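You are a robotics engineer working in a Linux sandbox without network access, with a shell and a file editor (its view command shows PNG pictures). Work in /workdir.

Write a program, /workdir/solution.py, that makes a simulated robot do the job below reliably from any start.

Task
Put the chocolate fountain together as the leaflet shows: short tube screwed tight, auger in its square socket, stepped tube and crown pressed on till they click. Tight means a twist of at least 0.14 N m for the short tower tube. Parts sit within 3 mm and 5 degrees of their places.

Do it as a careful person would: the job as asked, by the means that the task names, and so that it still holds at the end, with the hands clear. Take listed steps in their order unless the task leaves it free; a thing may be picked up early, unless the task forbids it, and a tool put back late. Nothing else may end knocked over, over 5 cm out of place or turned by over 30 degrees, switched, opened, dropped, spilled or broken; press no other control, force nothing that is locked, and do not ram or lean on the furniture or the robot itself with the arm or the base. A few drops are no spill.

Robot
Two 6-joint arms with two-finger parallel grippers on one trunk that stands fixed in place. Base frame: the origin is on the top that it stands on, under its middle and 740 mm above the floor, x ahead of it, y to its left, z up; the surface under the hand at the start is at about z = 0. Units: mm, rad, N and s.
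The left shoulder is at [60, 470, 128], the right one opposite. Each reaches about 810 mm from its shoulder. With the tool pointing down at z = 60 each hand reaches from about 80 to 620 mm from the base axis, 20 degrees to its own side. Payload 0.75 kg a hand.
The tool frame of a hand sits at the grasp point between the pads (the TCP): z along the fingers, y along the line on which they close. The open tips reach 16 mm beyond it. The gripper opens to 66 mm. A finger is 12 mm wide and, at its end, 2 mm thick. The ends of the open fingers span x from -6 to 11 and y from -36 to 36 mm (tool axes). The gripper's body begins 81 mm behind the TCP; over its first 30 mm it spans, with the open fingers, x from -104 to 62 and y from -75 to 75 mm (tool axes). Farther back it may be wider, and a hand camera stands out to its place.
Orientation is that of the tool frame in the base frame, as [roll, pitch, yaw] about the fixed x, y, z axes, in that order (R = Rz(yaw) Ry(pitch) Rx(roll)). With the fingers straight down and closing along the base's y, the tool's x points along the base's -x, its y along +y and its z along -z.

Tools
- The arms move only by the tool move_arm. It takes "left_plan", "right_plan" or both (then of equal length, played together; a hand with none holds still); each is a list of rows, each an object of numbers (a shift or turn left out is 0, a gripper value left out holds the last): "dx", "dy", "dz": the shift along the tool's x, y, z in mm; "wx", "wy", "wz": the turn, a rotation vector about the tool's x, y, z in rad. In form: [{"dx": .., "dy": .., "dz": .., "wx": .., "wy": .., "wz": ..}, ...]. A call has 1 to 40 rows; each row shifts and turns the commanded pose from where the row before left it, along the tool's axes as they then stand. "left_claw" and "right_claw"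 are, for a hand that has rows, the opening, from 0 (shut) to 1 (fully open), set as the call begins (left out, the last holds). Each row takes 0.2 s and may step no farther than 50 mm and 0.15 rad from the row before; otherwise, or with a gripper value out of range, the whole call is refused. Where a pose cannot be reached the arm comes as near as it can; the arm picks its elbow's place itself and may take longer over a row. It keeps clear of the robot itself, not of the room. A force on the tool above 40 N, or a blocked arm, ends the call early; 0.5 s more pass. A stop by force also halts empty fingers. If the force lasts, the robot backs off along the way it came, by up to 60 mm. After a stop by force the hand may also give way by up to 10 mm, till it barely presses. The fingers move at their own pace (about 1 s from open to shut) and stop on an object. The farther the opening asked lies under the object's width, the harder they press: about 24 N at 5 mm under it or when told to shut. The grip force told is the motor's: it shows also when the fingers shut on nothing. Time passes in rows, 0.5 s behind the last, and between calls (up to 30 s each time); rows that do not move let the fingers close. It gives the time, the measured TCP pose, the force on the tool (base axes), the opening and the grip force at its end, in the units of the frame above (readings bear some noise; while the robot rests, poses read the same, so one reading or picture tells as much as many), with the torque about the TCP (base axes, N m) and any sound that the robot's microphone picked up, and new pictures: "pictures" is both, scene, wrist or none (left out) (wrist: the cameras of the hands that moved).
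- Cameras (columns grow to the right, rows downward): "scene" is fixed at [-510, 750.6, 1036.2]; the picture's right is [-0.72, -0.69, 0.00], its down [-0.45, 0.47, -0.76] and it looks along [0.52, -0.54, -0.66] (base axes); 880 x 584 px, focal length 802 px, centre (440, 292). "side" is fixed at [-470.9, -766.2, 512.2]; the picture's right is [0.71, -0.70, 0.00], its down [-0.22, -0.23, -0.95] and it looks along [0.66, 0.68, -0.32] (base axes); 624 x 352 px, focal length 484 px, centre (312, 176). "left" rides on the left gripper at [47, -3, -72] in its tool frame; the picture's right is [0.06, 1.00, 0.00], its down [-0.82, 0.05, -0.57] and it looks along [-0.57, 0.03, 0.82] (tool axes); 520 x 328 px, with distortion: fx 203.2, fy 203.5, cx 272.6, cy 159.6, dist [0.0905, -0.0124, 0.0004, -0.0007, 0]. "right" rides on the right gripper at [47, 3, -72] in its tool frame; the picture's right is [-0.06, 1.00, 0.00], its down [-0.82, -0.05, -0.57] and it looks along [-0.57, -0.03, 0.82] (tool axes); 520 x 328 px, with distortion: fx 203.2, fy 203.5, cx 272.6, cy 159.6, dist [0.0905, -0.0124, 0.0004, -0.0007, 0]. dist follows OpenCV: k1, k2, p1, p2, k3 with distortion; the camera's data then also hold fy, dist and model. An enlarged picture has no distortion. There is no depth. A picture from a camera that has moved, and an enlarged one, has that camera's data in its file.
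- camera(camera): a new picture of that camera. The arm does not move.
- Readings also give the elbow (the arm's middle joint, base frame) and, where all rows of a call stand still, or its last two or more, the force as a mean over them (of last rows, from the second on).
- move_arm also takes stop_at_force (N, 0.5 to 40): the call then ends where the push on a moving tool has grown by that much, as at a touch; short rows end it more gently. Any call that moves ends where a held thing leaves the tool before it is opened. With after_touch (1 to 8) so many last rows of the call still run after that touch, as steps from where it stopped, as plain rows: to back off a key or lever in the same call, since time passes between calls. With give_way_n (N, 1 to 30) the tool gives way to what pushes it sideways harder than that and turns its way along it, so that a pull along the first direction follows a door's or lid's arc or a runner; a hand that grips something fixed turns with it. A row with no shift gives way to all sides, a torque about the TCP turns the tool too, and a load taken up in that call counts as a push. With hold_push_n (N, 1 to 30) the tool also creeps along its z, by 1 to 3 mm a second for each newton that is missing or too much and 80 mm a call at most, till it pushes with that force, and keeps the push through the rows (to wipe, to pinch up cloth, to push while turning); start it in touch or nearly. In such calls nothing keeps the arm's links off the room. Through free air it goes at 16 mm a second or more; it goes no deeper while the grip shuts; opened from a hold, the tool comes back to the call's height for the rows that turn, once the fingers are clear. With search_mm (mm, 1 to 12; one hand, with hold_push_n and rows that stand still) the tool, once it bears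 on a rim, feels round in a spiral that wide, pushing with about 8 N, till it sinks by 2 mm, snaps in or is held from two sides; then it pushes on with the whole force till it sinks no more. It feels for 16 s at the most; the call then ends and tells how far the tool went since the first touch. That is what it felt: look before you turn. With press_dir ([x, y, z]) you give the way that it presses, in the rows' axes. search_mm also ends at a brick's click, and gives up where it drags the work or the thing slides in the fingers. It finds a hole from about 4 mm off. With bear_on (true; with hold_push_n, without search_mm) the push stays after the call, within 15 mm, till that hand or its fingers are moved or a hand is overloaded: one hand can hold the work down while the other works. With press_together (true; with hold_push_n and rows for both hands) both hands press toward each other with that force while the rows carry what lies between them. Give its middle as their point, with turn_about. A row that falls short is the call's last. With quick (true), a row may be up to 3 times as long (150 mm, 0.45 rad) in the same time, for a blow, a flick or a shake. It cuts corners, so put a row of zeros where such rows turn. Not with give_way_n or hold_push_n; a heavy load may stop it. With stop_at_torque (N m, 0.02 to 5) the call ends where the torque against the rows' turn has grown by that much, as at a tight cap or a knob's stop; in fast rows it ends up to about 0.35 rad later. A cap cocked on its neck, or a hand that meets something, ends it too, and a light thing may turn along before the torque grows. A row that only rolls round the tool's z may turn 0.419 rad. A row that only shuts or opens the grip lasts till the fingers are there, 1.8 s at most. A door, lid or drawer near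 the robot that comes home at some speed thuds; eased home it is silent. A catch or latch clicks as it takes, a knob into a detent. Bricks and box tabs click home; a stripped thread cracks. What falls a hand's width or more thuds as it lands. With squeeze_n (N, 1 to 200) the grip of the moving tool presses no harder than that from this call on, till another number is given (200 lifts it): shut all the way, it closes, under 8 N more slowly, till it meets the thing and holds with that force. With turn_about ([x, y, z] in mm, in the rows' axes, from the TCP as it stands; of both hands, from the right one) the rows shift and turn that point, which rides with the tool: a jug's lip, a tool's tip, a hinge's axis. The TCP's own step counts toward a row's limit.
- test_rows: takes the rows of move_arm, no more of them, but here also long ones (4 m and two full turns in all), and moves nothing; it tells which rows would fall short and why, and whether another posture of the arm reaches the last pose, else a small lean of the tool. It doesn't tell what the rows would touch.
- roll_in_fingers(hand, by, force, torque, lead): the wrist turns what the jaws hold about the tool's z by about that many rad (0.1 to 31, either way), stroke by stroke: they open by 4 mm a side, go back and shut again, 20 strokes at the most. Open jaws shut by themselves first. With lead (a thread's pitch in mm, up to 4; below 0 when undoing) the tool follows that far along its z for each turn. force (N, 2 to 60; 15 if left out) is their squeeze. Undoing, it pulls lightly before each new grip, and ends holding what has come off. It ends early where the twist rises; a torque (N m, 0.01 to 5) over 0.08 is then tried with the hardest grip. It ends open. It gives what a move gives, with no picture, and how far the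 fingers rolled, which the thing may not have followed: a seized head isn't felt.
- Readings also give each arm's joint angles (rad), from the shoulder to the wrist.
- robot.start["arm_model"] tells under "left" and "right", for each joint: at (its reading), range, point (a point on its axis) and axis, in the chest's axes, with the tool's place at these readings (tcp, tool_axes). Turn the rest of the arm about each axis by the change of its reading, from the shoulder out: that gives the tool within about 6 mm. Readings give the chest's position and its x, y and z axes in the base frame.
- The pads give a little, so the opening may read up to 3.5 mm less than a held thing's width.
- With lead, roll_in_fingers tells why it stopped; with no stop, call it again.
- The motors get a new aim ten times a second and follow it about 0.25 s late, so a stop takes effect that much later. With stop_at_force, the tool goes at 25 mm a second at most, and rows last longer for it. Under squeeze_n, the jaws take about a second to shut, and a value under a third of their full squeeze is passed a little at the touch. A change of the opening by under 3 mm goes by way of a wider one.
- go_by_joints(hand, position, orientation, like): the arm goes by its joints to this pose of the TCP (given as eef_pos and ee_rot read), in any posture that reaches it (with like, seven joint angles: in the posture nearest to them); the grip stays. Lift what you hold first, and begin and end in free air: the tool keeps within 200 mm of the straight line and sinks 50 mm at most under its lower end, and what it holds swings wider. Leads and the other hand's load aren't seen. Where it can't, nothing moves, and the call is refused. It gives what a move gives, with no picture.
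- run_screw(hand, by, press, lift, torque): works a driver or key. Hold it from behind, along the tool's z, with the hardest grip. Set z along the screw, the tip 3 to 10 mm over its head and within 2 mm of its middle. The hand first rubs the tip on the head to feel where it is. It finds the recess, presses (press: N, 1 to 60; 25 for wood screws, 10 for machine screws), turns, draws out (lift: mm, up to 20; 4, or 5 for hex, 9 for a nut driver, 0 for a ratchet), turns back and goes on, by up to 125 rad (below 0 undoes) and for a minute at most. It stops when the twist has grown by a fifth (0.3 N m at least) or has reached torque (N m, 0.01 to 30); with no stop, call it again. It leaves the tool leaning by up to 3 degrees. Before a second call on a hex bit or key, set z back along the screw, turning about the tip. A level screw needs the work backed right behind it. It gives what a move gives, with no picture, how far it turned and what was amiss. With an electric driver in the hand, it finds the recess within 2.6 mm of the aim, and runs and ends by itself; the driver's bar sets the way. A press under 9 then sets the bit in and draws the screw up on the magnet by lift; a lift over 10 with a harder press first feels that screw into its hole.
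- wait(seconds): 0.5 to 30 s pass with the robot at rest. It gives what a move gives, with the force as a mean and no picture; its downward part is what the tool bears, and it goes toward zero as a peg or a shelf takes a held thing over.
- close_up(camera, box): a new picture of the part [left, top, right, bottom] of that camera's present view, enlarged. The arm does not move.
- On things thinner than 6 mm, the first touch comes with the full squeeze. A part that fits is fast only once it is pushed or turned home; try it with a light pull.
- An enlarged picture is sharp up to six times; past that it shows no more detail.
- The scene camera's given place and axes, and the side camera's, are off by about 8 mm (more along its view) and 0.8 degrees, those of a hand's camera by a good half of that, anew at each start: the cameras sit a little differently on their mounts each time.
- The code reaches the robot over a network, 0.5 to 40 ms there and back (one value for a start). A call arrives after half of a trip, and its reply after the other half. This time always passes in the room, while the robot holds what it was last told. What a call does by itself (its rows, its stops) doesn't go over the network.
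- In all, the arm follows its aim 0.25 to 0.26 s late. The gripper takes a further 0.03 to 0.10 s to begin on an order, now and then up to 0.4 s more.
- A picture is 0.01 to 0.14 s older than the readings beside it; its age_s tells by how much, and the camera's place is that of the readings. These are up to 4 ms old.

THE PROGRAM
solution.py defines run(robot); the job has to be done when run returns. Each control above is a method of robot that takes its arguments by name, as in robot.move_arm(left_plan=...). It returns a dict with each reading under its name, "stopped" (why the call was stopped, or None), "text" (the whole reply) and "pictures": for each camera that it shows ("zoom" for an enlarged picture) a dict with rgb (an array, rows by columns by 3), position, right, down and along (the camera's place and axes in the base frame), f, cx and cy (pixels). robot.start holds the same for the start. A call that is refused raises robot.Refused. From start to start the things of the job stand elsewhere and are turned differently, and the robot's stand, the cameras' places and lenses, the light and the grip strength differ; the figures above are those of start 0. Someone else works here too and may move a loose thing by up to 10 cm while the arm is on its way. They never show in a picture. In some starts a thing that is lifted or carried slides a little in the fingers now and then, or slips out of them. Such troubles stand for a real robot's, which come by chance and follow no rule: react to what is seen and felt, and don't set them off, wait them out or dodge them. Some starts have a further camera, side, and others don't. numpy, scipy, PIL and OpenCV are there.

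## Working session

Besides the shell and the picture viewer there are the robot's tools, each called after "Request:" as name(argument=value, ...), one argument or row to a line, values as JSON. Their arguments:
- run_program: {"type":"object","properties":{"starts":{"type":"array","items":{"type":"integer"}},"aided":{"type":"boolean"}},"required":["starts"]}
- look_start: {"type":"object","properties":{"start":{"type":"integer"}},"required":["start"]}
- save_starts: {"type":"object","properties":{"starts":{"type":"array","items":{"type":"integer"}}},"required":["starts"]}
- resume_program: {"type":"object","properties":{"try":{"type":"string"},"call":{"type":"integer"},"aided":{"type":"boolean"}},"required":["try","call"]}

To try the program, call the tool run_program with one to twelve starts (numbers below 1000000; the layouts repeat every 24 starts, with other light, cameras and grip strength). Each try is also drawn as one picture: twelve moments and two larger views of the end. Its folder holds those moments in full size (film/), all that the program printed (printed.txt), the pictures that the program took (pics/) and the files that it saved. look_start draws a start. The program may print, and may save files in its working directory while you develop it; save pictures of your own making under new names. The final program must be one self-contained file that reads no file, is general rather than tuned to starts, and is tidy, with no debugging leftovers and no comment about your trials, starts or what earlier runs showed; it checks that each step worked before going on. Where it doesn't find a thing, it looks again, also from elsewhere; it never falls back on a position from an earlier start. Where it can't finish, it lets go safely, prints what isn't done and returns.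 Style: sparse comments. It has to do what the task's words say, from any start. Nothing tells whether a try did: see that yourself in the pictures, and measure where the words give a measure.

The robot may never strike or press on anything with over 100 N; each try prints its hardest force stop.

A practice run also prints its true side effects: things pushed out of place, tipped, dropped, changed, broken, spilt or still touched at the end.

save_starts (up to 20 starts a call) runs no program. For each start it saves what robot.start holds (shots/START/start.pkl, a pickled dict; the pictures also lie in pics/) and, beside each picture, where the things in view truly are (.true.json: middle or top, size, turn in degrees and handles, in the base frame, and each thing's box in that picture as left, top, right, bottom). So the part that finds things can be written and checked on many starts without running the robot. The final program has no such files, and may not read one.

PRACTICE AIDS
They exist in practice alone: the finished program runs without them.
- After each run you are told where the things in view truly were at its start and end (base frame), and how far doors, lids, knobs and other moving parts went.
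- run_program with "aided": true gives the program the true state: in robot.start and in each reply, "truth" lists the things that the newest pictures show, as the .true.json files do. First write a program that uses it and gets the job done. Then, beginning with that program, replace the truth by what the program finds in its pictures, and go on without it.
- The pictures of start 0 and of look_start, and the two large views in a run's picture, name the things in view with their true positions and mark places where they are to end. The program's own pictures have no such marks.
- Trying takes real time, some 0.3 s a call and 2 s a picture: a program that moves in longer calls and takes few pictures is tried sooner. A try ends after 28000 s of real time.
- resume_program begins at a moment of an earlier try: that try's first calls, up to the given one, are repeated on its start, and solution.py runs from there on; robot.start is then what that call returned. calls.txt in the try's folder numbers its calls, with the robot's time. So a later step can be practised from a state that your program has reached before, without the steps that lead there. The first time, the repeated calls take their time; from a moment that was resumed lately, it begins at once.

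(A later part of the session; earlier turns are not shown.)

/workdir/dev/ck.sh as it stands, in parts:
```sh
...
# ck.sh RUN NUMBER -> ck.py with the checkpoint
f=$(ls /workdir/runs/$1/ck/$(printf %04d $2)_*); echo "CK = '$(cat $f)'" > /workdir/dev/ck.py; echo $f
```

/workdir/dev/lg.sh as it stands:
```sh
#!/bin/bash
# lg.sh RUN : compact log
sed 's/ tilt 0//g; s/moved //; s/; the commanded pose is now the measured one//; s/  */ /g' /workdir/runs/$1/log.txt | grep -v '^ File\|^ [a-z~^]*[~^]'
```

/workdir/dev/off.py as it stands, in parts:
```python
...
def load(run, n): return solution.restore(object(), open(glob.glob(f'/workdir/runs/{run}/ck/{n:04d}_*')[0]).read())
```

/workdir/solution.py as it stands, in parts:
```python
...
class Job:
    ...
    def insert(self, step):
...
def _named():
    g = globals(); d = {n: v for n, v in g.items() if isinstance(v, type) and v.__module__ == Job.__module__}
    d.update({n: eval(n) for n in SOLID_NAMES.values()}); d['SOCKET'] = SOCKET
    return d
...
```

```bash
cd /workdir/dev; ls -la ../runs/025_start*/d*.pkl | awk '{print $5,$9}' | tr '\n' ' '; cat > drops.py <<'E'
import sys; sys.dont_write_bytecode=True; sys.path.insert(0,'/workdir')
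from solution import *
import solution, glob, pickle
def loadd(path):
    names = solution._named(); names['ROBOT'] = None; names['IMG'] = None
    class U(pickle.Unpickler):
        def persistent_load(s, n): return cv2.imdecode(np.frombuffer(n[1], np.uint8), 1) if isinstance(n, tuple) else names[n]
    d = U(open(path, 'rb')).load()
    pics = [v.pic for v in d[1]] + ([s[0] for s in d[2]] if len(d) > 2 else [])
    for p in pics: p.smooth = cv2.GaussianBlur(p.rgb.astype(np.float32), (0, 0), 0.6)
    return d
FILES = [f for f in sorted(glob.glob('/workdir/runs/025_*/d*.pkl')) if 'd0' not in f]
E
cat > /tmp/t2.py <<'E'
import sys; sys.path.insert(0,'/workdir/dev')
from drops import *
ims=[]
for i,f in enumerate(FILES):
    job,views,shots,name,t,at=loadd(f)
    if shots:
        im=shots[0][0].rgb[...,::-1]; h,w=im.shape[:2]; s=260/max(h,w); im=cv2.resize(im,None,fx=s,fy=s,interpolation=cv2.INTER_AREA); o=np.zeros((260,260,3),np.uint8); o[:im.shape[0],:im.shape[1]]=im
        cv2.putText(o,f'{i} {name} {t["tilt"]}',(3,14),0,.5,(0,255,255),1); ims.append(o)
    else: print(i,f,'no shots')
print(shots[0][0].rgb.shape)
while len(ims)%6: ims.append(ims[0]*0)
cv2.imwrite('/tmp/drops.png',np.vstack([np.hstack(ims[i:i+6]) for i in range(0,len(ims),6)]))
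E
cd /tmp; python3 t2.py; cd /workdir/dev; ./lg.sh 025_start24 | grep -B9 -A1 "^Traceback" | cut -c1-170 | head -40
```

```text
22389265 ../runs/025_start1/d0.pkl 8197515 ../runs/025_start1/d1.pkl 7371444 ../runs/025_start1/d2.pkl 7257204 ../runs/025_start1/d3.pkl 7323321 ../runs/025_start1/d4.pkl 22043035 ../runs/025_start10/d0.pkl 6350535 ../runs/025_start10/d1.pkl 6370869 ../runs/025_start10/d2.pkl 7227079 ../runs/025_start10/d3.pkl 7947064 ../runs/025_start10/d5.pkl 7995784 ../runs/025_start10/d6.pkl 20542289 ../runs/025_start2/d0.pkl 8954188 ../runs/025_start2/d1.pkl 8128415 ../runs/025_start2/d2.pkl 8139896 ../runs/025_start2/d3.pkl 8125332 ../runs/025_start2/d4.pkl 21338317 ../runs/025_start24/d0.pkl 8054919 ../runs/025_start24/d2.pkl 7224204 ../runs/025_start24/d4.pkl 7228626 ../runs/025_start24/d5.pkl 7234742 ../runs/025_start24/d6.pkl 20529797 ../runs/025_start27/d0.pkl 7230773 ../runs/025_start27/d1.pkl 8047644 ../runs/025_start27/d3.pkl 8062251 ../runs/025_start27/d4.pkl 8046831 ../runs/025_start27/d7.pkl 21158890 ../runs/025_start4/d0.pkl 8848542 ../runs/025_start4/d1.pkl 8833809 ../runs/025_start4/d2.pkl 8837722 ../runs/025_start4/d3.pkl 8762641 ../runs/025_start4/d4.pkl 8854404 ../runs/025_start4/d5.pkl 2 /workdir/runs/025_start1/d3.pkl no shots
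7 /workdir/runs/025_start10/d5.pkl no shots
24 /workdir/runs/025_start4/d4.pkl no shots
(327, 520, 3)
 m83 t=139 left 12 -> [281.5 468.2 373.8] err [ 1.7 -1.8 -4. ] rot 0.9 F [-4.3 -0.2 -7.3] w 66.0 
 m84 t=141 right 7 -> [ 348.7 -284.9 264.5] err [ 0.4 0.7 -2.4] rot 0.5 F [0.5 0.5 4.8] w 66.0 
 look 85 right short tube d=369 q=0.65 n=682 [-2.91 -0.81 -0.79] 0.1deg chi 0 | true [445.0, -221.0, 38.0] off [-2.1 -1.5 -0.5]
 m86 t=144 right 8 -> [ 101. -173.2 269.8] err [-0.5 -0.7 1.3] rot 0.7 F [2.8 7.8 4.6] w 66.0 
 look 87 right stepped tube d=373 q=0.61 n=340 [3.85 1.3 0.54] 0.1deg chi 1 | true [112.0, -58.0, 56.0] off [-2.6 -0.1 0.1]
 > 88 move_arm {'right_claw': 1.0} w 66.0 66.0
 m88 t=149 right 12 -> [ 441.5 -224.3 111.3] err [-1.6 -1.6 -7.8] rot 0.9 F [-8.8 -6.5 -1.7] w 66.0 
 look 89 right short tube d=187 q=0.01 n=920 [-0.05 0.31 0.1 ] 0.0deg REJECTED | true [422.0, -295.0, 38.0] off [21.1 72.2 -0.5]
 look 90 right short tube d=187 q=0.02 n=462 [-16.75 18.17 12.49] 0.1deg REJECTED | true [422.0, -295.0, 38.0] off [21.1 72.2 -0.5]
Traceback (most recent call last):
--
 m128 t=219 left 24 -> [353.8 219.2 78.1] err [-3.9 1.8 -6.1] rot 1.2 F [ 1.3 -0.4 3.7] w 66.0 
 look 129 left large tier d=121 q=0.58 n=499 [-0.26 0.54 -0.29] 0.2deg chi 1 | true [355.0, 213.0, 21.0] off [-0.5 -0.6 0.1]
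 m130 t=220 left 1 -> [357.4 216.9 71.4] err [-0.5 -0.6 -0.8] rot 0.4 F [-8.4 2.1 2.6] w 66.0 
 m131 t=221 left 2 -> [358.1 217.5 48.6] err [ 0.2 -0.1 -0.5] rot 0.1 F [ 1.4 -1.4 3.2] w 66.0 
 m132 t=222 left 1 -> [357.9 217.4 43.7] err [ 0. -0.1 0.5] rot 0.2 F [ 1.9 -1.1 4.5] w 66.0 
 look 133 left large tier d=102 q=0.64 n=483 [ 0.25 0.17 -0.16] 0.0deg chi 2 | true [355.0, 213.0, 21.0] off [-0.4 -0.5 0.1]
 > 134 move_arm {'left_claw': 0.0} w 50.9 66.0
 > 135 move_arm {} stopped in row 4 (left hand): the held thing left the tool w 0.0 66.0
 m135 t=227 left 3 -> [357.4 219.1 82.3] err [-0.3 1.9 -4.4] rot 0.9 F [-1.6 0.2 0.4] w 0.0 stopped in row 4 (left hand): the held thing left the tool
Traceback (most recent call last):
--
 m245 t=417 left 28 -> [ 95.3 253.7 74.3] err [-0.5 0.2 -1.9] rot 0.5 F [ 1. -1.2 4.1] w 66.0 
 look 246 left crown d=141 q=0.63 n=642 [ 0.19 -0.51 -0.42] 0.3deg chi 2 | true [95.0, 254.0, 16.0] off [-0.3 -0.6 -0.1]
 m247 t=419 left 1 -> [ 96.1 253.9 63.6] err [ 0.1 0.6 -0.6] rot 0.1 F [-0.3 -1.5 3.6] w 66.0 
 m248 t=420 left 2 -> [ 96.1 253.3 41. ] err [ 0.1 0. -0.2] rot 0.5 F [ 1.2 -0.8 4. ] w 66.0 
 m249 t=421 left 1 -> [ 96.4 253. 35.1] err [ 0.4 -0.3 -0.1] rot 0.4 F [ 0.5 -1.4 3.8] w 66.0 
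 look 250 left crown d=110 q=0.59 n=653 [ 0.18 -0.02 -0.1 ] 0.1deg chi 1 | true [95.0, 254.0, 16.0] off [-0.3 -0.7 -0.1]
 > 251 move_arm {'left_claw': 0.0} w 51.4 65.8
 > 252 move_arm {} stopped in row 4 (left hand): the held thing left the tool w 0.0 65.8
 m252 t=426 left 3 -> [ 96.6 253.2 76. ] err [ 0.6 -0.3 -0.2] rot 0.4 F [ 0.4 3.7 -0.9] w 0.0 stopped in row 4 (left hand): the held thing left the tool
Traceback (most recent call last):
```

View /tmp/drops.png

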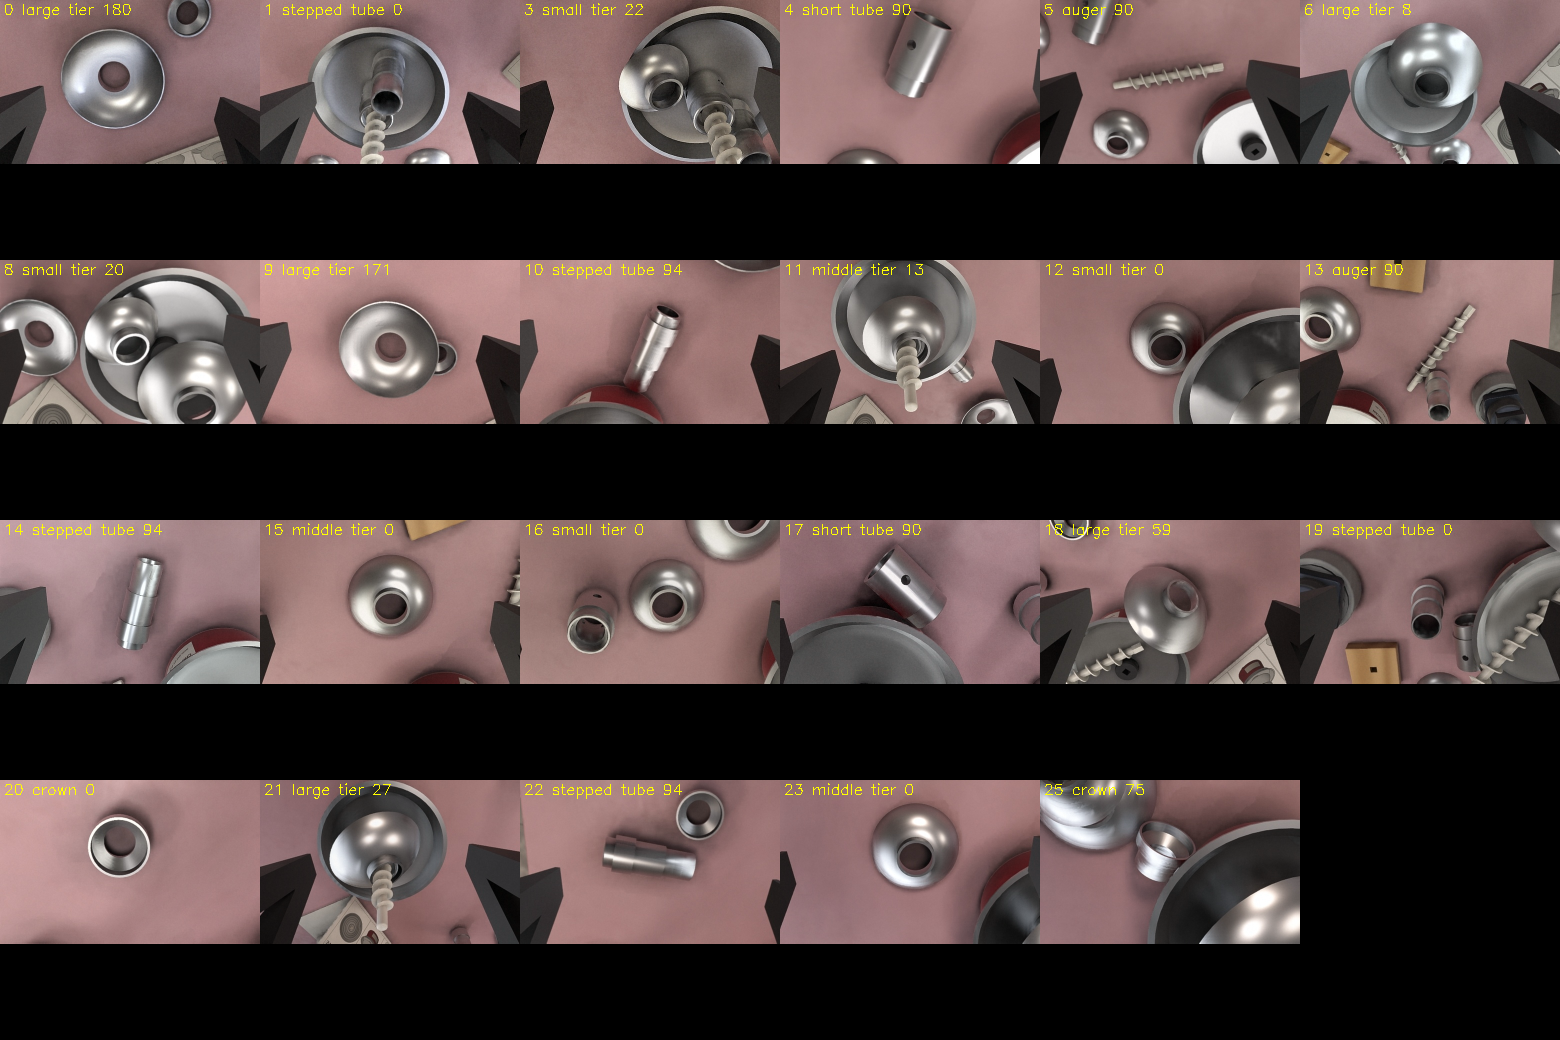

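```bash
cd /workdir/dev; ls -la; wc -l *.py; cat build.sh; cat a_geom.py b_vision.py
```

```text
total 280
drwxr-xr-x 3 agent agent   4096 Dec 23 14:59 .
drwxr-xr-x 7 agent agent   4096 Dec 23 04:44 ..
-rw-r--r-- 1 agent agent   1953 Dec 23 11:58 a_geom.py
-rw-r--r-- 1 agent agent   7284 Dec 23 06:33 b_vision.py
-rwxr-xr-x 1 agent agent    253 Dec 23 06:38 build.sh
-rw-r--r-- 1 agent agent   8999 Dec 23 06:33 c_shapes.py
-rw-r--r-- 1 agent agent 105200 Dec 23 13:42 ck.py
-rwxr-xr-x 1 agent agent    163 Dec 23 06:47 ck.sh
-rw-r--r-- 1 agent agent   8049 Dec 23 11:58 d_model.py
-rw-r--r-- 1 agent agent   6990 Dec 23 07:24 dbg.py
-rw-r--r-- 1 agent agent    674 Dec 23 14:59 drops.py
-rw-r--r-- 1 agent agent   5727 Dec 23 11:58 e_arm.py
-rw-r--r-- 1 agent agent   9380 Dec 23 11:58 f_cell.py
-rw-r--r-- 1 agent agent   1382 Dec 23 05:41 fake.py
-rw-r--r-- 1 agent agent   6127 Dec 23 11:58 g_find.py
-rw-r--r-- 1 agent agent   6125 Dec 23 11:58 h_scout.py
-rw-r--r-- 1 agent agent  22376 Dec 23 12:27 i_task.py
-rwxr-xr-x 1 agent agent    190 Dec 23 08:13 lg.sh
-rw-r--r-- 1 agent agent      0 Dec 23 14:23 log.txt
-rw-r--r-- 1 agent agent    818 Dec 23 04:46 mont.py
-rw-r--r-- 1 agent agent    296 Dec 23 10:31 off.py
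drwxr-xr-x 2 agent agent   4096 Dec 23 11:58 old
-rw-r--r-- 1 agent agent   2936 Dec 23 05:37 tool.py
-rw-r--r-- 1 agent agent   1609 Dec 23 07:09 x10.py
-rw-r--r-- 1 agent agent    467 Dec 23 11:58 x11.py
-rw-r--r-- 1 agent agent   1395 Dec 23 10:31 x12.py
-rw-r--r-- 1 agent agent   3038 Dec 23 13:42 x13.py
-rw-r--r-- 1 agent agent   3567 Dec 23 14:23 x14.py
-rw-r--r-- 1 agent agent   1653 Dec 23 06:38 x7.py
-rw-r--r-- 1 agent agent   1314 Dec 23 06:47 x8.py
-rw-r--r-- 1 agent agent   1190 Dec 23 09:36 x9.py
    82 a_geom.py
   144 b_vision.py
   194 c_shapes.py
     1 ck.py
   174 d_model.py
    98 dbg.py
    12 drops.py
   124 e_arm.py
   180 f_cell.py
    23 fake.py
   118 g_find.py
   124 h_scout.py
   463 i_task.py
    14 mont.py
     5 off.py
    39 tool.py
    27 x10.py
    11 x11.py
    25 x12.py
    57 x13.py
    56 x14.py
    29 x7.py
    26 x8.py
    22 x9.py
  2048 total
#!/bin/bash
cd /workdir/dev; cat a_geom.py b_vision.py c_shapes.py d_model.py e_arm.py f_cell.py g_find.py h_scout.py i_task.py "$@" > ../solution.py; python3 -c "import sys; sys.path.insert(0,'/workdir'); sys.dont_write_bytecode=True; import solution"
"""Assembles the chocolate fountain with two arms.

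Every part is recognised and measured by fitting its ring edges to the pictures. All those measurements go into
one least-squares model of the parts, the cameras and the arms' joint errors, which the motions are aimed by.
"""
from collections import namedtuple
from itertools import chain, combinations, islice

import cv2
import numpy as np
from scipy.linalg import cho_factor, cho_solve
from scipy.ndimage import maximum_filter
from scipy.sparse.csgraph import connected_components
from scipy.spatial import ConvexHull
from scipy.spatial.transform import Rotation

UP = np.array([0., 0., 1.])
EYE = np.eye(3)
DOWN = np.diag([-1., 1., -1.])
DEG = np.pi / 180
HANDS = ('left', 'right')
RNG = np.random.default_rng(0)


class Trouble(Exception):
    """A step did not work."""


class Moved(Trouble):
    """The named part is not where it was."""


class Awry(Trouble):
    """A part has turned too far in the fingers."""


class Askew(Trouble):
    """A part on the tower does not sit right."""


def turn(v):
    return cv2.Rodrigues(np.asarray(v, float))[0]


def rotvec(R):
    return Rotation.from_matrix(R).as_rotvec()


def norm(v):
    return np.linalg.norm(v, axis=-1)


def unit(v):
    return v / (norm(v)[..., None] + 1e-12)


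def skew(v):
    return np.array([[0, -v[2], v[1]], [v[2], 0, -v[0]], [-v[1], v[0], 0.]])


def swing(a, b):
    """The shortest turn that takes direction a to direction b."""
    c = np.cross(a, b)
    return unit(c) * np.arctan2(norm(c), a @ b)


def heading(az):
    return np.array([np.cos(az), np.sin(az), 0.])


def attitude(az, pitch, roll=0.):
    """Tool axes, leaning by pitch from straight down toward the heading az."""
    return turn(UP * az) @ turn([0, -pitch, 0]) @ DOWN @ turn(UP * roll)


def wrap(a, period=2 * np.pi):
    return (a + period / 2) % period - period / 2


def spread(mm, rad):
    return np.diag([mm ** 2] * 3 + [rad ** 2] * 3)


# ---------------------------------------------------------------- pictures and edge fitting

class Picture:
    def __init__(self, data):
        self.rgb = data['rgb']
        self.f = np.array([data['f'], data.get('fy', data['f'])])
        self.c = np.array([data['cx'], data['cy']]) - 0.5
        self.dist = None if data.get('dist') is None else list(data['dist'])
        self.h, self.w = self.rgb.shape[:2]
        self.smooth = cv2.GaussianBlur(self.rgb.astype(np.float32), (0, 0), 0.6)

    def pixel(self, P):
        z = np.maximum(P[..., 2], 1.)
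        x, y = P[..., 0] / z, P[..., 1] / z
        if self.dist is not None:
            k1, k2, p1, p2, k3 = self.dist
            r2 = np.minimum(x * x + y * y, 4)
            k = 1 + r2 * (k1 + r2 * (k2 + r2 * k3))
            x, y = x * k + 2 * p1 * x * y + p2 * (r2 + 2 * x * x), y * k + p1 * (r2 + 2 * y * y) + 2 * p2 * x * y
        return np.stack([x, y], -1) * self.f + self.c

    def rays(self, uv):
        K = np.array([[self.f[0], 0, self.c[0]], [0, self.f[1], self.c[1]], [0, 0, 1]])
        xy = cv2.undistortPoints(uv[:, None], K, np.array(self.dist or [0] * 5, float))[:, 0]
        return unit(np.c_[xy, np.ones(len(xy))])

    def shows(self, uv):
        return (uv[..., 0] > 3) & (uv[..., 0] < self.w - 4) & (uv[..., 1] > 3) & (uv[..., 1] < self.h - 4)

    def crossings(self, uv, n, reach, most):
        """Offsets and strengths of the edges that cross the normals n at uv."""
        off = np.arange(-reach - 1, reach + 1.01, 0.5)
        along, line = np.stack([-n[:, 1], n[:, 0]], 1), 0
        for a in (-1.5, 0, 1.5):
            at = ((uv + a * along)[:, None] + n[:, None] * off[None, :, None]).astype(np.float32)
            line = line + cv2.remap(self.smooth, at[..., 0], at[..., 1], cv2.INTER_CUBIC,
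                                    borderMode=cv2.BORDER_REPLICATE) / 3
        g = np.sqrt(((line[:, 2:] - line[:, :-2]) ** 2).mean(2))
        lo, m, hi = g[:, :-2], g[:, 1:-1], g[:, 2:]
        w = np.where((m > lo) & (m >= hi), m * m / (m * m + 16) * (0.6 + 0.4 * m / (m + 20)), 0)
        off = off[2:-2] + 0.5 * np.clip(0.5 * (lo - hi) / np.minimum(lo - 2 * m + hi, -1e-6), -.5, .5)
        best = np.argsort(-w, 1)[:, :most]
        return np.take_along_axis(off, best, 1), np.take_along_axis(w, best, 1)


def edge_field(rgb, blur):
    """Edge direction as a doubled angle, with a strength that saturates."""
    im = cv2.GaussianBlur(rgb.astype(np.float32), (0, 0), blur)
    gx, gy = cv2.Sobel(im, -1, 1, 0) / 8, cv2.Sobel(im, -1, 0, 1) / 8
    xx, yy, xy = (gx * gx).sum(2), (gy * gy).sum(2), (gx * gy).sum(2)
    m = np.sqrt(xx + yy)
    w = 1 / (m + 12 / blur) / (m + 1e-3)
    return (xx - yy) * w, 2 * xy * w


def trace(pic, shape, t, R, screens, gap):
    """The shape's visible edges at the pose (t, R) in camera axes: pixels, normals and the normals' Jacobian."""
    depth = max((t + R[:, 2] * shape.height / 2)[2], 50.)
    P, T = shape.edges(-R.T @ t, gap * depth / pic.f[0])
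    Q = P @ R.T
    seen = pic.shows(pic.pixel(Q + t)) & ((Q + t)[:, 2] > 10)
    for other, t2, R2 in screens:
        if seen.any():
            seen[seen] = ~other.hides((Q[seen] + t - t2) @ R2, -R2.T @ t2)
    Q, T = Q[seen], T[seen] @ R.T
    uv = pic.pixel(Q + t)
    D = np.stack([(pic.pixel(Q + t + 0.01 * e) - uv) / 0.01 for e in EYE], 2)
    d = unit((D * T[:, None]).sum(2))
    n = np.stack([d[:, 1], -d[:, 0]], 1)
    G = (D * n[..., None]).sum(1)
    return uv, n, np.c_[G, np.cross(Q, G)]


def best_shifts(pic, uv, n, reach):
    corner = np.floor(uv.min(0)).astype(int)
    at, score = np.round(uv - corner).astype(int), 0
    for field, value in zip(edge_field(pic.rgb, 2.), (n[:, 0] ** 2 - n[:, 1] ** 2, 2 * n[:, 0] * n[:, 1])):
        stencil = np.zeros(at.max(0)[::-1] + 1, np.float32)
        np.add.at(stencil, (at[:, 1], at[:, 0]), value / len(uv))
        window = np.pad(field, reach + 1)[corner[1] + 1:, corner[0] + 1:]
        window = window[:stencil.shape[0] + 2 * reach, :stencil.shape[1] + 2 * reach]
        score = score + cv2.matchTemplate(window, stencil, cv2.TM_CCORR)
    i, j = np.nonzero((score == maximum_filter(score, 9)) & (score >= score.max() - 0.3 * abs(score.max())))
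    return [np.array([j[k], i[k]]) - reach for k in np.argsort(-score[i, j])[:3]]


def anneal(J, off, w, starts, stiffness, mean, widths):
    """From many starts at once, the pose step that lays the most model edges on picture edges."""
    X, J, off, w = (a.astype(np.float32) for a in (starts, J, off, w))
    JJ = (J[:, :, None] * J[:, None]).reshape(len(J), -1)
    for k, width in enumerate(widths):
        e = off - (X @ J.T)[..., None]
        p = w * np.exp(-0.5 * (e / width) ** 2)
        pull, hold = (p * p * e).sum(2) / ((p * p).sum(2) + 1e-12), 0.5 * p.max(2)
        score = hold.sum(1) - 0.5 * (((X - mean) @ stiffness) * (X - mean)).sum(1)
        H = (hold @ JJ).reshape(-1, 6, 6) / width ** 2 + stiffness
        g = (hold * pull) @ J / width ** 2 + (mean - X) @ stiffness
        X = (X + np.linalg.solve(H, g[..., None])[..., 0]).astype(np.float32)
        if k % 4 == 3 and len(X) > 8:
            keep = np.argsort(-score)[:len(X) // 2]
            X, score = X[keep], score[keep]
    return X[score.argmax()].astype(float), score.max()


class Fit:
    def __init__(self, t, R, score, uv, J, support):
        self.t, self.R, self.score, self.uv, self.support = t, R, score, uv, support
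        self.quality = support.mean()
        self.info = J.T @ (J * support[:, None])


def fit_shape(pic, shape, t0, R0, cov, screens=()):
    """The pose in camera axes at which the shape best matches the picture, near (t0, R0) with covariance cov."""
    uv, n, J = trace(pic, shape, t0, R0, screens, 4)
    if len(uv) < 20:
        return None
    stiffness, guesses, best = np.linalg.inv(cov), [(np.zeros(6), cov)], None
    doubt = np.sqrt(((J @ cov) * J).sum(1).max())
    if doubt > 3:
        slide = np.linalg.pinv(n, rcond=1e-2) @ J
        gain = cov @ slide.T @ np.linalg.inv(slide @ cov @ slide.T + 2 * np.eye(2))
        guesses = [(gain @ d, cov - gain @ slide @ cov) for d in best_shifts(pic, uv, n, int(min(3 * doubt, 150)))]
    rounds = ((7, 96, np.repeat([2.5, 1.6, 1.1, .8], 4)), (5, 48, np.repeat([1.2, .9, .7], 4)),
              (4, 1, np.repeat([.7, .6], 3)))
    for x, C in guesses:
        for k, (gap, tries, widths) in enumerate(rounds):
            uv, n, J = trace(pic, shape, t0 + x[:3], turn(x[3:]) @ R0, screens, gap)
            if len(uv) < 12:
                break
            reach = (int(np.clip(2.5 * np.sqrt(abs((J @ C) * J).sum(1).max()), 5, 20)), 7, 3)[k]
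            off, w = pic.crossings(uv, n, reach, gap)
            if k:
                C = np.linalg.inv(stiffness + J.T @ J / len(J) / 2)
            starts = RNG.multivariate_normal(np.zeros(6), C, tries, method='eigh', check_valid='ignore')
            starts[0] = 0
            step, score = anneal(J, off, w, starts, stiffness, -x, widths)
            x = x + step
        else:
            if best is None or score > best.score:
                support = (w * np.exp(-0.5 * ((off - (J @ step)[:, None]) / 0.6) ** 2)).max(1)
                best = Fit(t0 + x[:3], turn(x[3:]) @ R0, score, uv + n * (J @ step)[:, None], J, support)
    return best
```

```bash
cd /workdir/dev; cat i_task.py
```

```text
# ---------------------------------------------------------------- the job

Gate = namedtuple('Gate', 'part high low tight')  # the height low on the held part passes the height high on this part
Step = namedtuple('Step', 'name height width pitches seat gates')  # held at this height and width, to sit at seat
Plan = namedtuple('Plan', 'arm pitch pick put')  # the hand's lean, and its headings at both ends of the way

STEPS = [
    Step('short tube', 43, 50, (0, 25, 40), 78, [Gate('base', 94, 0, True)]),
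    Step('auger', 180, 11.5, (25, 35, 45), 78, [Gate('short tube', 75, 0, False), Gate('base', 94, 0, True)]),
    Step('large tier', 36, 52, (58,), 107, [Gate('auger', 191, 26.8, False), Gate('short tube', 75, 26.8, True)]),
    Step('stepped tube', 55, 40, (35, 45), 141,
         [Gate('auger', 191, 0, False), Gate('auger', 163, 0, False), Gate('short tube', 75, 0, True)]),
    Step('middle tier', 32, 47, (40, 30, 50), 155.2,
         [Gate('auger', 191, 22.8, False), Gate('stepped tube', 112, 22.8, False),
          Gate('stepped tube', 74, 22.8, True)]),
    Step('small tier', 28, 42, (25, 35, 45), 197.2,
         [Gate('auger', 191, 18.8, False), Gate('stepped tube', 112, 18.8, True)]),
    Step('crown', 26, 54, (25, 35, 45), 241, [Gate('auger', 191, 0, False), Gate('stepped tube', 112, 0, True)]),
]
SNAPPING = {'stepped tube': (104, 18), 'crown': (26, 36)}  # where it can be gripped on the tower; the opening to press
LEAD = 3.2
PAD = np.array([2.7, 0, 9])
STILL = [{'dx': 0.}]


class Job:
    def __init__(self, robot):
        self.cell = Cell(robot)
        self.scout, self.model, self.parts = Scout(self.cell), self.cell.model, self.cell.parts
        self.done, self.plan, self.home = [], None, None

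    def frame(self, name):
        return self.cell.frame(self.parts[name])

    def tower(self):
        return [body for name, body in self.parts.items() if name == 'base' or body.parent]

    def top(self):
        return max(self.cell.frame(body).p[2] + body.shape.height for body in self.tower())

    def seat(self, step):
        return self.frame('base').at(step.seat)

    # ---- choosing a grip

    def grip(self, point, az, pitch):
        """The tool's pose that holds a part at that point."""
        R = attitude(az, pitch * DEG)
        return point - R @ (PAD if pitch else PAD * UP), R

    def rise(self, step):
        """How far above its grip the hand comes in, and how far it lifts the part."""
        if self.parts[step.name].parent:
            return self.top() + 15 - self.frame(step.name).p[2]
        return SHAPES[step.name].height - step.height + 35

    def shaft(self, arm, step, foot, az, pitch, rise, solids):
        """The cost and the top posture of an upright way down to the grip; None if blocked or out of reach."""
        p, R = self.grip(foot + step.height * UP, az, pitch)
        path = []
        for z in np.linspace(rise, 0, 3):
            path.append(arm.posture(p + z * UP, R, path[-1] if path else None))
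            if path[-1] is None or arm.chain.room(path[-1]) < 0.1:
                return None
        gap = min(self.cell.clearance(arm, q, solids, 66) for q in path)
        if gap < 4 or abs(path[-1] - path[0]).max() > 1.2:
            return None
        room = min(arm.chain.room(q) for q in path)
        return 30 / min(gap, 25) + 0.2 / room + norm(path[-1] - path[0]), path[0]

    def choose(self, step):
        """The best plan for taking the part from where it stands to the tower."""
        part, at, seat = self.parts[step.name], self.frame(step.name), self.seat(step)
        twist, ways = rotvec(self.frame('base').R @ at.R.T)[2], np.arange(-12, 12) * 15 * DEG
        rest = self.cell.solids([part] + self.tower())
        solids = rest if part.parent else self.cell.solids([part] + [self.parts['stand']] * (step.name == 'auger'))
        options = []
        for arm in self.cell.arms.values():
            for k, pitch in enumerate(step.pitches if norm(at.p - arm.chain.shoulder) < 780 else ()):
                puts = [(to, self.shaft(arm, step, seat, to, pitch, self.top() + 15 - seat[2], rest))
                        for to in arm.chain.bearing(seat) + ways[9:16]]
                puts = [(to, *way) for to, way in puts if way]
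                for az in (arm.chain.bearing(seat) - twist + ways) if puts else ():
                    pick = self.shaft(arm, step, at.p, az, pitch, self.rise(step), solids)
                    for to, cost, q in puts if pick else ():
                        if part.shape.round or abs(wrap(az + twist - to, np.pi / 2)) < 0.01:
                            cost += pick[0] + 0.3 * norm(q - pick[1]) + 0.2 * abs(q[5]) + 0.3 * k
                            options.append((cost + 2 * (pitch > step.pitches[0] == 0), Plan(arm, pitch, az, to)))
        if not options:
            raise Trouble(f'no grip takes the {step.name} to the tower')
        return min(options, key=lambda option: option[0])[1]

    # ---- keeping track of things

    def spot(self, arm, name):
        """Whether the hand's camera shows the standing part where it was, or close by."""
        look = self.cell.look
        return look(arm.hand, self.parts[name]) or look(arm.hand, self.cell.renew(name, [8, 8, .5, .01, .01, .1]))

    def track(self, arm, step):
        """Checks that the hand still holds the part, and measures how."""
        if arm.width < step.width - 6:
            raise Trouble(f'the {step.name} is not in the hand')
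        for camera, k in (arm.hand, 1), (arm.hand, 4), (self.cell.other(arm).hand, 3):
            if self.cell.look(camera, self.cell.renew(step.name, k * np.array([2, .7, 2, .015, .06, .015]), step.height)):
                return
        raise Trouble(f'the {step.name} does not show in the hand')

    def resight(self, *cameras):
        """Measures the base anew, as it may have been shifted."""
        base = self.cell.renew('base', [10, 10, .2, .002, .002, .05])
        if not sum(self.cell.look(camera, base) for camera in cameras):
            raise Moved('base')

    def read_socket(self, arm):
        """Looks down the short tube at how the square socket is turned."""
        self.cell.park(self.cell.other(arm))
        for sides in (1.8, -1.8, 2.3, -2.3), (-2.3, 2.3, -1.8, 1.8), (2.7, -2.7, 1.5, -1.5):
            for _ in range(2):
                mouth = self.frame('base').at(94)
                if self.cell.vantage(arm, mouth, [(5, 200), (15, 200), (25, 220)], sides, without=self.tower()):
                    self.resight(arm.hand)
                if norm(self.frame('base').at(94) - mouth) < 8:
                    break
            base = self.cell.renew('base', [.5, .5, .2, .002, .002, .2])
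            if self.cell.look(arm.hand, base, SOCKET, np.arange(4) * np.pi / 8):
                return self.cell.look(arm.hand, base)
        raise Trouble('the socket does not show')

    def station(self, arm, step, avoid):
        """Takes the hand's camera to where it has the tower from the side."""
        target = self.frame('base').at((self.top() + step.seat) / 2)
        self.cell.vantage(arm, target, [(220, 90), (260, 120), (300, 160), (200, 200)], (0, .4, -.4, .8, -.8),
                          avoid, self.tower())

    def measure(self, step):
        """How far the part on the tower is beside and above its seat, and its lean; None where it does not show."""
        for k in 1, 3:
            body = self.cell.renew(step.name, k * np.array([1.5, 1.5, 3, .02, .02, .05]), step.height)
            if sum(self.cell.look(hand, body) for hand in HANDS):
                f = self.cell.frame(body)
                off = f.at(body.shape.height / 2) - self.seat(step) - UP * body.shape.height / 2
                log('MEASURE', step.name, off, np.degrees(swing(UP, f.R[:, 2])), self.cell.snaps, truth(step.name, 'base'))
                return norm(off[:2]), off[2], norm(swing(UP, f.R[:, 2]))
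        return None

    def sits(self, step):
        found = self.measure(step)
        return found and found[0] < 2.5 and abs(found[1]) < 2.2 and found[2] < 4 * DEG

    # ---- handling

    def shift(self, arm, by, mm=15., **options):
        p, R, _ = arm.pose()
        return arm.slide(p + by, R, mm, **options)

    def take(self, step):
        cell, (arm, pitch, az, _), rise = self.cell, self.plan, self.rise(step)

        def aim(above):
            p, R = self.grip(self.frame(step.name).at(step.height), az, pitch)
            return p + above * UP, R

        cell.park(cell.other(arm))
        cell.travel(arm, arm.posture(*aim(rise)), claw=66)
        if not self.spot(arm, step.name):
            raise Moved(step.name)
        arm.settle(*aim(rise - 12), 2.5, 2)
        arm.slide(*aim(6), touch=True)
        arm.settle(*aim(0), 1.2, 3)
        if not self.spot(arm, step.name):
            arm.slide(*aim(rise))
            raise Moved(step.name)
        arm.settle(*aim(0), 2, 2)
        arm.call(STILL * 5, claw=0)
        f, (p, R, _) = self.frame(step.name), arm.pose()
        if not self.parts[step.name].parent:
            self.home = f.p, attitude(az, pitch * DEG)
        cell.place(step.name, f.p, f.R, [1] * 6, arm.hand)
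        arm.slide(p + rise * UP, R)
        self.track(arm, step)

    def upright(self, arm, point, low, nominal):
        """The tool's pose near nominal that holds the part upright, with its height low at the point."""
        p, R = self.model.local(arm.held)
        axes = turn(swing(nominal @ R[:, 2], UP)) @ nominal
        if not arm.held.shape.round:
            below = self.frame('base' if norm((point - self.frame('base').p)[:2]) < 30 else 'stand')
            axes = turn(UP * wrap(rotvec(below.R @ (axes @ R).T)[2], np.pi / 2)) @ axes
        return point - axes @ (p + low * R[:, 2]), axes

    def over(self, gate, above):
        arm, pitch, _, az = self.plan
        return self.upright(arm, self.frame(gate.part).at(gate.high) + above * UP, gate.low, attitude(az, pitch * DEG))

    def offset(self, gate):
        return self.cell.frame(self.plan.arm.held).at(gate.low) - self.frame(gate.part).at(gate.high)

    def watch(self, step, gate):
        arm, watcher = self.plan.arm, self.cell.other(self.plan.arm)
        self.track(arm, step)
        self.cell.look(watcher.hand, arm.held)
        for camera in watcher.hand, arm.hand:
            self.cell.look(camera, self.parts[gate.part])

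    def enter(self, step, gate):
        """Lines the held part up just above the gate and lowers it in; where it catches, it is lifted again."""
        arm = self.plan.arm
        for attempt in range(8):
            arm.slide(*self.over(gate, 10 if attempt == 0 else 6), touch=attempt > 0)
            if attempt > 1:
                self.resight(self.cell.other(arm).hand, arm.hand)
            if gate.tight or attempt or gate is step.gates[0]:
                self.watch(step, gate)
            arm.slide(*self.over(gate, 4))
            aside = RNG.normal(size=3) * [.5, .5, 0] * (attempt > 2)
            for _ in range(6):
                e = self.offset(gate) + aside
                if norm(e[:2]) < (0.6 if gate.tight else 1.5):
                    break
                self.shift(arm, -e * [1, 1, 0] - UP * (max(0.3, e[2] - 4) if e[2] > 1 else e[2] - 5))
            e = self.offset(gate) + aside
            self.shift(arm, -e * [.5, .5, 0] - UP * (e[2] + 8), 2.5, touch=True)
            if gate.tight or arm.width < step.width - 6:
                self.track(arm, step)
            log('gate', gate, attempt, e, '->', self.offset(gate))
            if self.offset(gate)[2] < -3.5:
                return
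        raise Trouble(f'the {step.name} does not go onto the {gate.part}')

    def lower(self, step):
        """Lowers the part to its seat, with a little more push each time."""
        arm, gate = self.plan.arm, step.gates[-1]
        for push in 2, 4, 7, 10:
            depth = self.seat(step)[2] + gate.low - self.frame(gate.part).at(gate.high)[2]
            arm.slide(*self.over(gate, depth - push), 4, touch=True)
            self.track(arm, step)
            log('SEAT', push, self.offset(gate) - depth * UP, self.cell.snaps, truth(step.name))
            if self.offset(gate)[2] - depth < 2 and (self.cell.snaps or step.name not in SNAPPING):
                break

    def insert(self, step):
        cell, arm, first = self.cell, self.plan.arm, step.gates[0]
        watcher = cell.other(arm)
        if step.name == 'auger':
            self.read_socket(watcher)
        hover = self.top() + 15 - self.frame(first.part).at(first.high)[2] + first.low
        way = [arm.posture(*self.over(gate, above)) for gate, above in ((first, hover), (step.gates[-1], -10))]
        if any(q is None for q in way):
            raise Awry(f'the {step.name} is held awry')
        self.station(watcher, step, [solid for q in way for solid in arm.solids(q)])
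        self.resight(watcher.hand)
        cell.travel(arm, arm.posture(*self.over(first, hover)))
        self.track(arm, step)
        before = self.frame('base').p
        self.resight(watcher.hand)
        if norm(self.frame('base').p - before) > 10:
            raise Moved('base')
        for gate in step.gates:
            self.enter(step, gate)
        if step.name not in ('short tube', 'crown'):
            self.lower(step)
        self.let_go(arm, step, self.parts['base'])

    def let_go(self, arm, step, parent=None):
        f = self.frame(step.name)
        arm.call(STILL * 5, claw=66)
        self.cell.place(step.name, f.p, f.R, [1, 1, 3, .02, .02, .05], parent=parent)

    def withdraw(self, arm):
        """Draws an open hand that is at the tower back from it, in the plane between its fingers."""
        p, R, _ = arm.pose()
        if norm((p - self.frame('base').p)[:2]) < 40 and p[2] < self.top() + 25:
            back = unit(np.cross(UP, R[:, 1]))
            arm.slide(p + 15 * UP + 70 * back - 20 * R[:, 2], R, touch=True)

    def set_down(self, step):
        """Puts the held part back where it was taken."""
        cell, arm, (foot, nominal) = self.cell, self.plan.arm, self.home
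        cell.park(cell.other(arm))
        cell.travel(arm, arm.posture(*self.upright(arm, foot + self.rise(step) * UP, 0, nominal)))
        self.track(arm, step)
        arm.settle(*self.upright(arm, foot + 22 * UP, 0, nominal), 0.8, 5)
        arm.slide(*self.upright(arm, foot - 3 * UP, 0, nominal), 4, touch=True)
        self.let_go(arm, step)
        self.shift(arm, self.rise(step) * UP)

    # ---- fastening

    def stroke(self, arm, angle, **options):
        """Turns the gripped short tube clockwise about its axis, following the thread."""
        (p, R, _), axis, path = arm.pose(), self.frame('short tube').at(50), [arm.q]
        for a in np.linspace(0, angle, int(angle / 0.14) + 2)[1:]:
            spin, sink = turn(-a * UP), a * LEAD / 2 / np.pi + min(a, 1)
            path.append(arm.posture(axis + spin @ (p - axis) - sink * UP, spin @ R, path[-1]))
            if path[-1] is None:
                raise Trouble('the wrist does not turn that far')
        arm.drive(path[1:], touch=True, **options)

    def centre(self, arm, step):
        """Rolls the open hand back round the short tube and centres it. Returns the twist read with nothing to turn."""
        sense = np.sign(arm.chain.axes[5] @ arm.chain.R0[:, 2])
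        arm.drive(arm.sweep(arm.q, np.r_[arm.q[:5], -2.85 * sense]))
        arm.drive([arm.q + [0, 0, 0, 0, 0, 0.1 * sense]])
        idle = arm.twist
        self.resight(arm.hand)
        found = self.measure(step)
        if not found or found[0] > 4 or found[1] > 14:
            raise Trouble('the short tube is not on the boss')
        R = arm.pose(np.r_[arm.q[:5], -2.7 * sense])[1]
        arm.settle(self.frame(step.name).at(48), turn(swing(R[:, 2], -UP)) @ R, 0.8, 4)
        return idle

    def screw(self, step):
        """Turns the short tube home stroke by stroke, and then tight."""
        cell, foot, peaks = self.cell, self.frame(step.name).p, []
        arm = min(cell.arms.values(), key=lambda arm: norm(foot - arm.chain.shoulder) + 0.1 * norm(foot - arm.pose()[0]))
        square = attitude(arm.chain.bearing(foot), 0)
        self.withdraw(cell.other(arm))
        cell.park(cell.other(arm))
        if arm.pose()[1][2, 2] > -0.98 or norm(arm.pose()[0] - foot) > 80:
            self.withdraw(arm)
            cell.travel(arm, arm.posture(foot + 65 * UP + 65 * square[:, 0], square), claw=66)
            self.resight(arm.hand)
            arm.slide(self.frame(step.name).at(55), square)
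        try:
            for _ in range(9):
                idle, left = self.centre(arm, step), (self.frame(step.name).p - self.seat(step))[2]
                arm.call(STILL * 5, claw=0)
                if left > 1:
                    self.stroke(arm, min((left - 0.6) * 2 * np.pi / LEAD, 5.2), stop_at_torque=0.15)
                for _ in range(30 if left <= 1 else 0):
                    self.stroke(arm, 0.08)
                    log('   twist', arm.twist, idle)
                    peaks += [arm.twist - idle] * (arm.twist - idle > 0.25)
                    if sum(peaks) > 0.6:
                        break
                arm.call(STILL * 4, claw=66)
                if peaks:
                    return
            raise Trouble('the short tube does not get tight')
        finally:
            arm.drive(arm.sweep(arm.q, np.r_[arm.q[:5], 0]), claw=66)

    def press(self, step, joints):
        """Presses on the part's top rim with the flats of both fingers, till that many joints have clicked."""
        cell, arm, height = self.cell, self.plan.arm, SHAPES[step.name].height
        R = attitude(arm.chain.bearing(self.seat(step)) + 0.5 * np.sign(arm.chain.shoulder[1]), 70 * DEG)

        def pose(above):
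            return self.frame(step.name).at(height + above) - R @ [10.7, 0, 8.3], R

        cell.travel(arm, arm.posture(*pose(40)), claw=SNAPPING[step.name][1])
        self.resight(cell.other(arm).hand)
        self.measure(step)
        arm.settle(*pose(8), 1, 4)
        for above in range(2, -20, -3):
            arm.slide(*pose(above), 3, touch=True)
            log('PRESS', above, cell.snaps, truth(step.name, 'stepped tube', 'base'))
            if cell.snaps >= joints:
                break
        arm.slide(*pose(40), touch=True)

    def loosen(self, step):
        """Lifts the part a little and lets it down again, so that a joint that has not clicked starts afresh."""
        arm, pitch, _, az = self.plan
        p, R = self.grip(self.frame(step.name).at(SNAPPING[step.name][0]), az, pitch)
        self.cell.travel(arm, arm.posture(p + 50 * UP, R), claw=66)
        arm.settle(p, R, 1, 4)
        arm.call(STILL * 5, claw=0)
        for pull in range(3, 30, 2):
            arm.slide(p + pull * UP, R, touch=True)
            if arm.pose()[0][2] > p[2] + 4:
                break
        arm.slide(p + 3 * UP, R, touch=True)
        arm.call(STILL * 5, claw=66)
        self.withdraw(arm)

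    def latch(self, step):
        """Sees to it that the part's joint and all those below it have clicked."""
        joints = list(SNAPPING).index(step.name) + 1
        for attempt in range(5):
            if self.cell.snaps >= joints:
                return
            if attempt:
                self.loosen(step)
            self.press(step, joints)
        if self.cell.snaps < joints:
            raise Trouble(f'the {step.name} does not click')

    # ---- the steps

    def mount(self, step):
        for attempt in range(6):
            try:
                if not self.parts[step.name].parent:
                    if not self.parts[step.name].hand:
                        self.plan = self.choose(step)
                        log('=====', step.name, self.plan.arm.hand, self.plan.pitch, np.degrees(wrap(np.array(self.plan[2:]))))
                        self.take(step)
                    self.insert(step)
                return self.finish(step)
            except Trouble as trouble:
                log('TROUBLE', repr(trouble), truth(step.name, 'base'))
                print(step.name, repr(trouble))
                self.recover(step, trouble)
        raise Trouble(f'the {step.name} is not in its place')

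    def finish(self, step):
        if step.name == 'short tube':
            self.screw(step)
        for arm in self.cell.arms.values():
            self.withdraw(arm)
        if step.name in SNAPPING or step.name == 'small tier':
            self.latch(STEPS[3] if step.name == 'small tier' else step)
        self.resight(*HANDS)
        if not self.sits(step):
            raise Askew(f'the {step.name} does not sit right')

    def recover(self, step, trouble):
        cell, body = self.cell, self.parts[step.name]
        lost = body.hand and cell.arms[body.hand].width < step.width - 6
        if body.hand:
            arm = cell.arms[body.hand]
            if norm((arm.pose()[0] - self.frame('base').p)[:2]) < 60:
                self.shift(arm, UP * max(self.top() + 15 - self.frame(step.name).p[2], 1), touch=True)
            if lost:
                arm.call(STILL, claw=66)
                cell.place(step.name, self.seat(step), EYE, [2, 2, 5, .03, .03, .1], parent=self.parts['base'])
            elif isinstance(trouble, Awry):
                self.set_down(step)
        for arm in cell.arms.values():
            if not arm.held:
                self.withdraw(arm)
        if trouble.args == ('base',):
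            cell.clear()
            self.scout.find_base()
        elif isinstance(trouble, Moved):
            self.scout.find('stand' if step.name == 'auger' else step.name)
        elif lost or isinstance(trouble, Askew):
            self.locate(step)

    def locate(self, step):
        """Looks for a part that has got away: on the tower, and then on the table."""
        for arm in self.cell.arms.values():
            self.station(arm, step, ())
        self.resight(*HANDS)
        if self.sits(step):
            return
        if self.measure(step):
            self.plan = self.choose(step)
            return self.take(step)
        self.cell.place(step.name, self.home[0], EYE, [5, 5, .2, .002, .002, .1])
        self.scout.find('stand' if step.name == 'auger' else step.name)

    def run(self):
        self.scout.start()
        for step in STEPS:
            self.mount(step)
            self.done.append(step.name)
        self.cell.clear()
```

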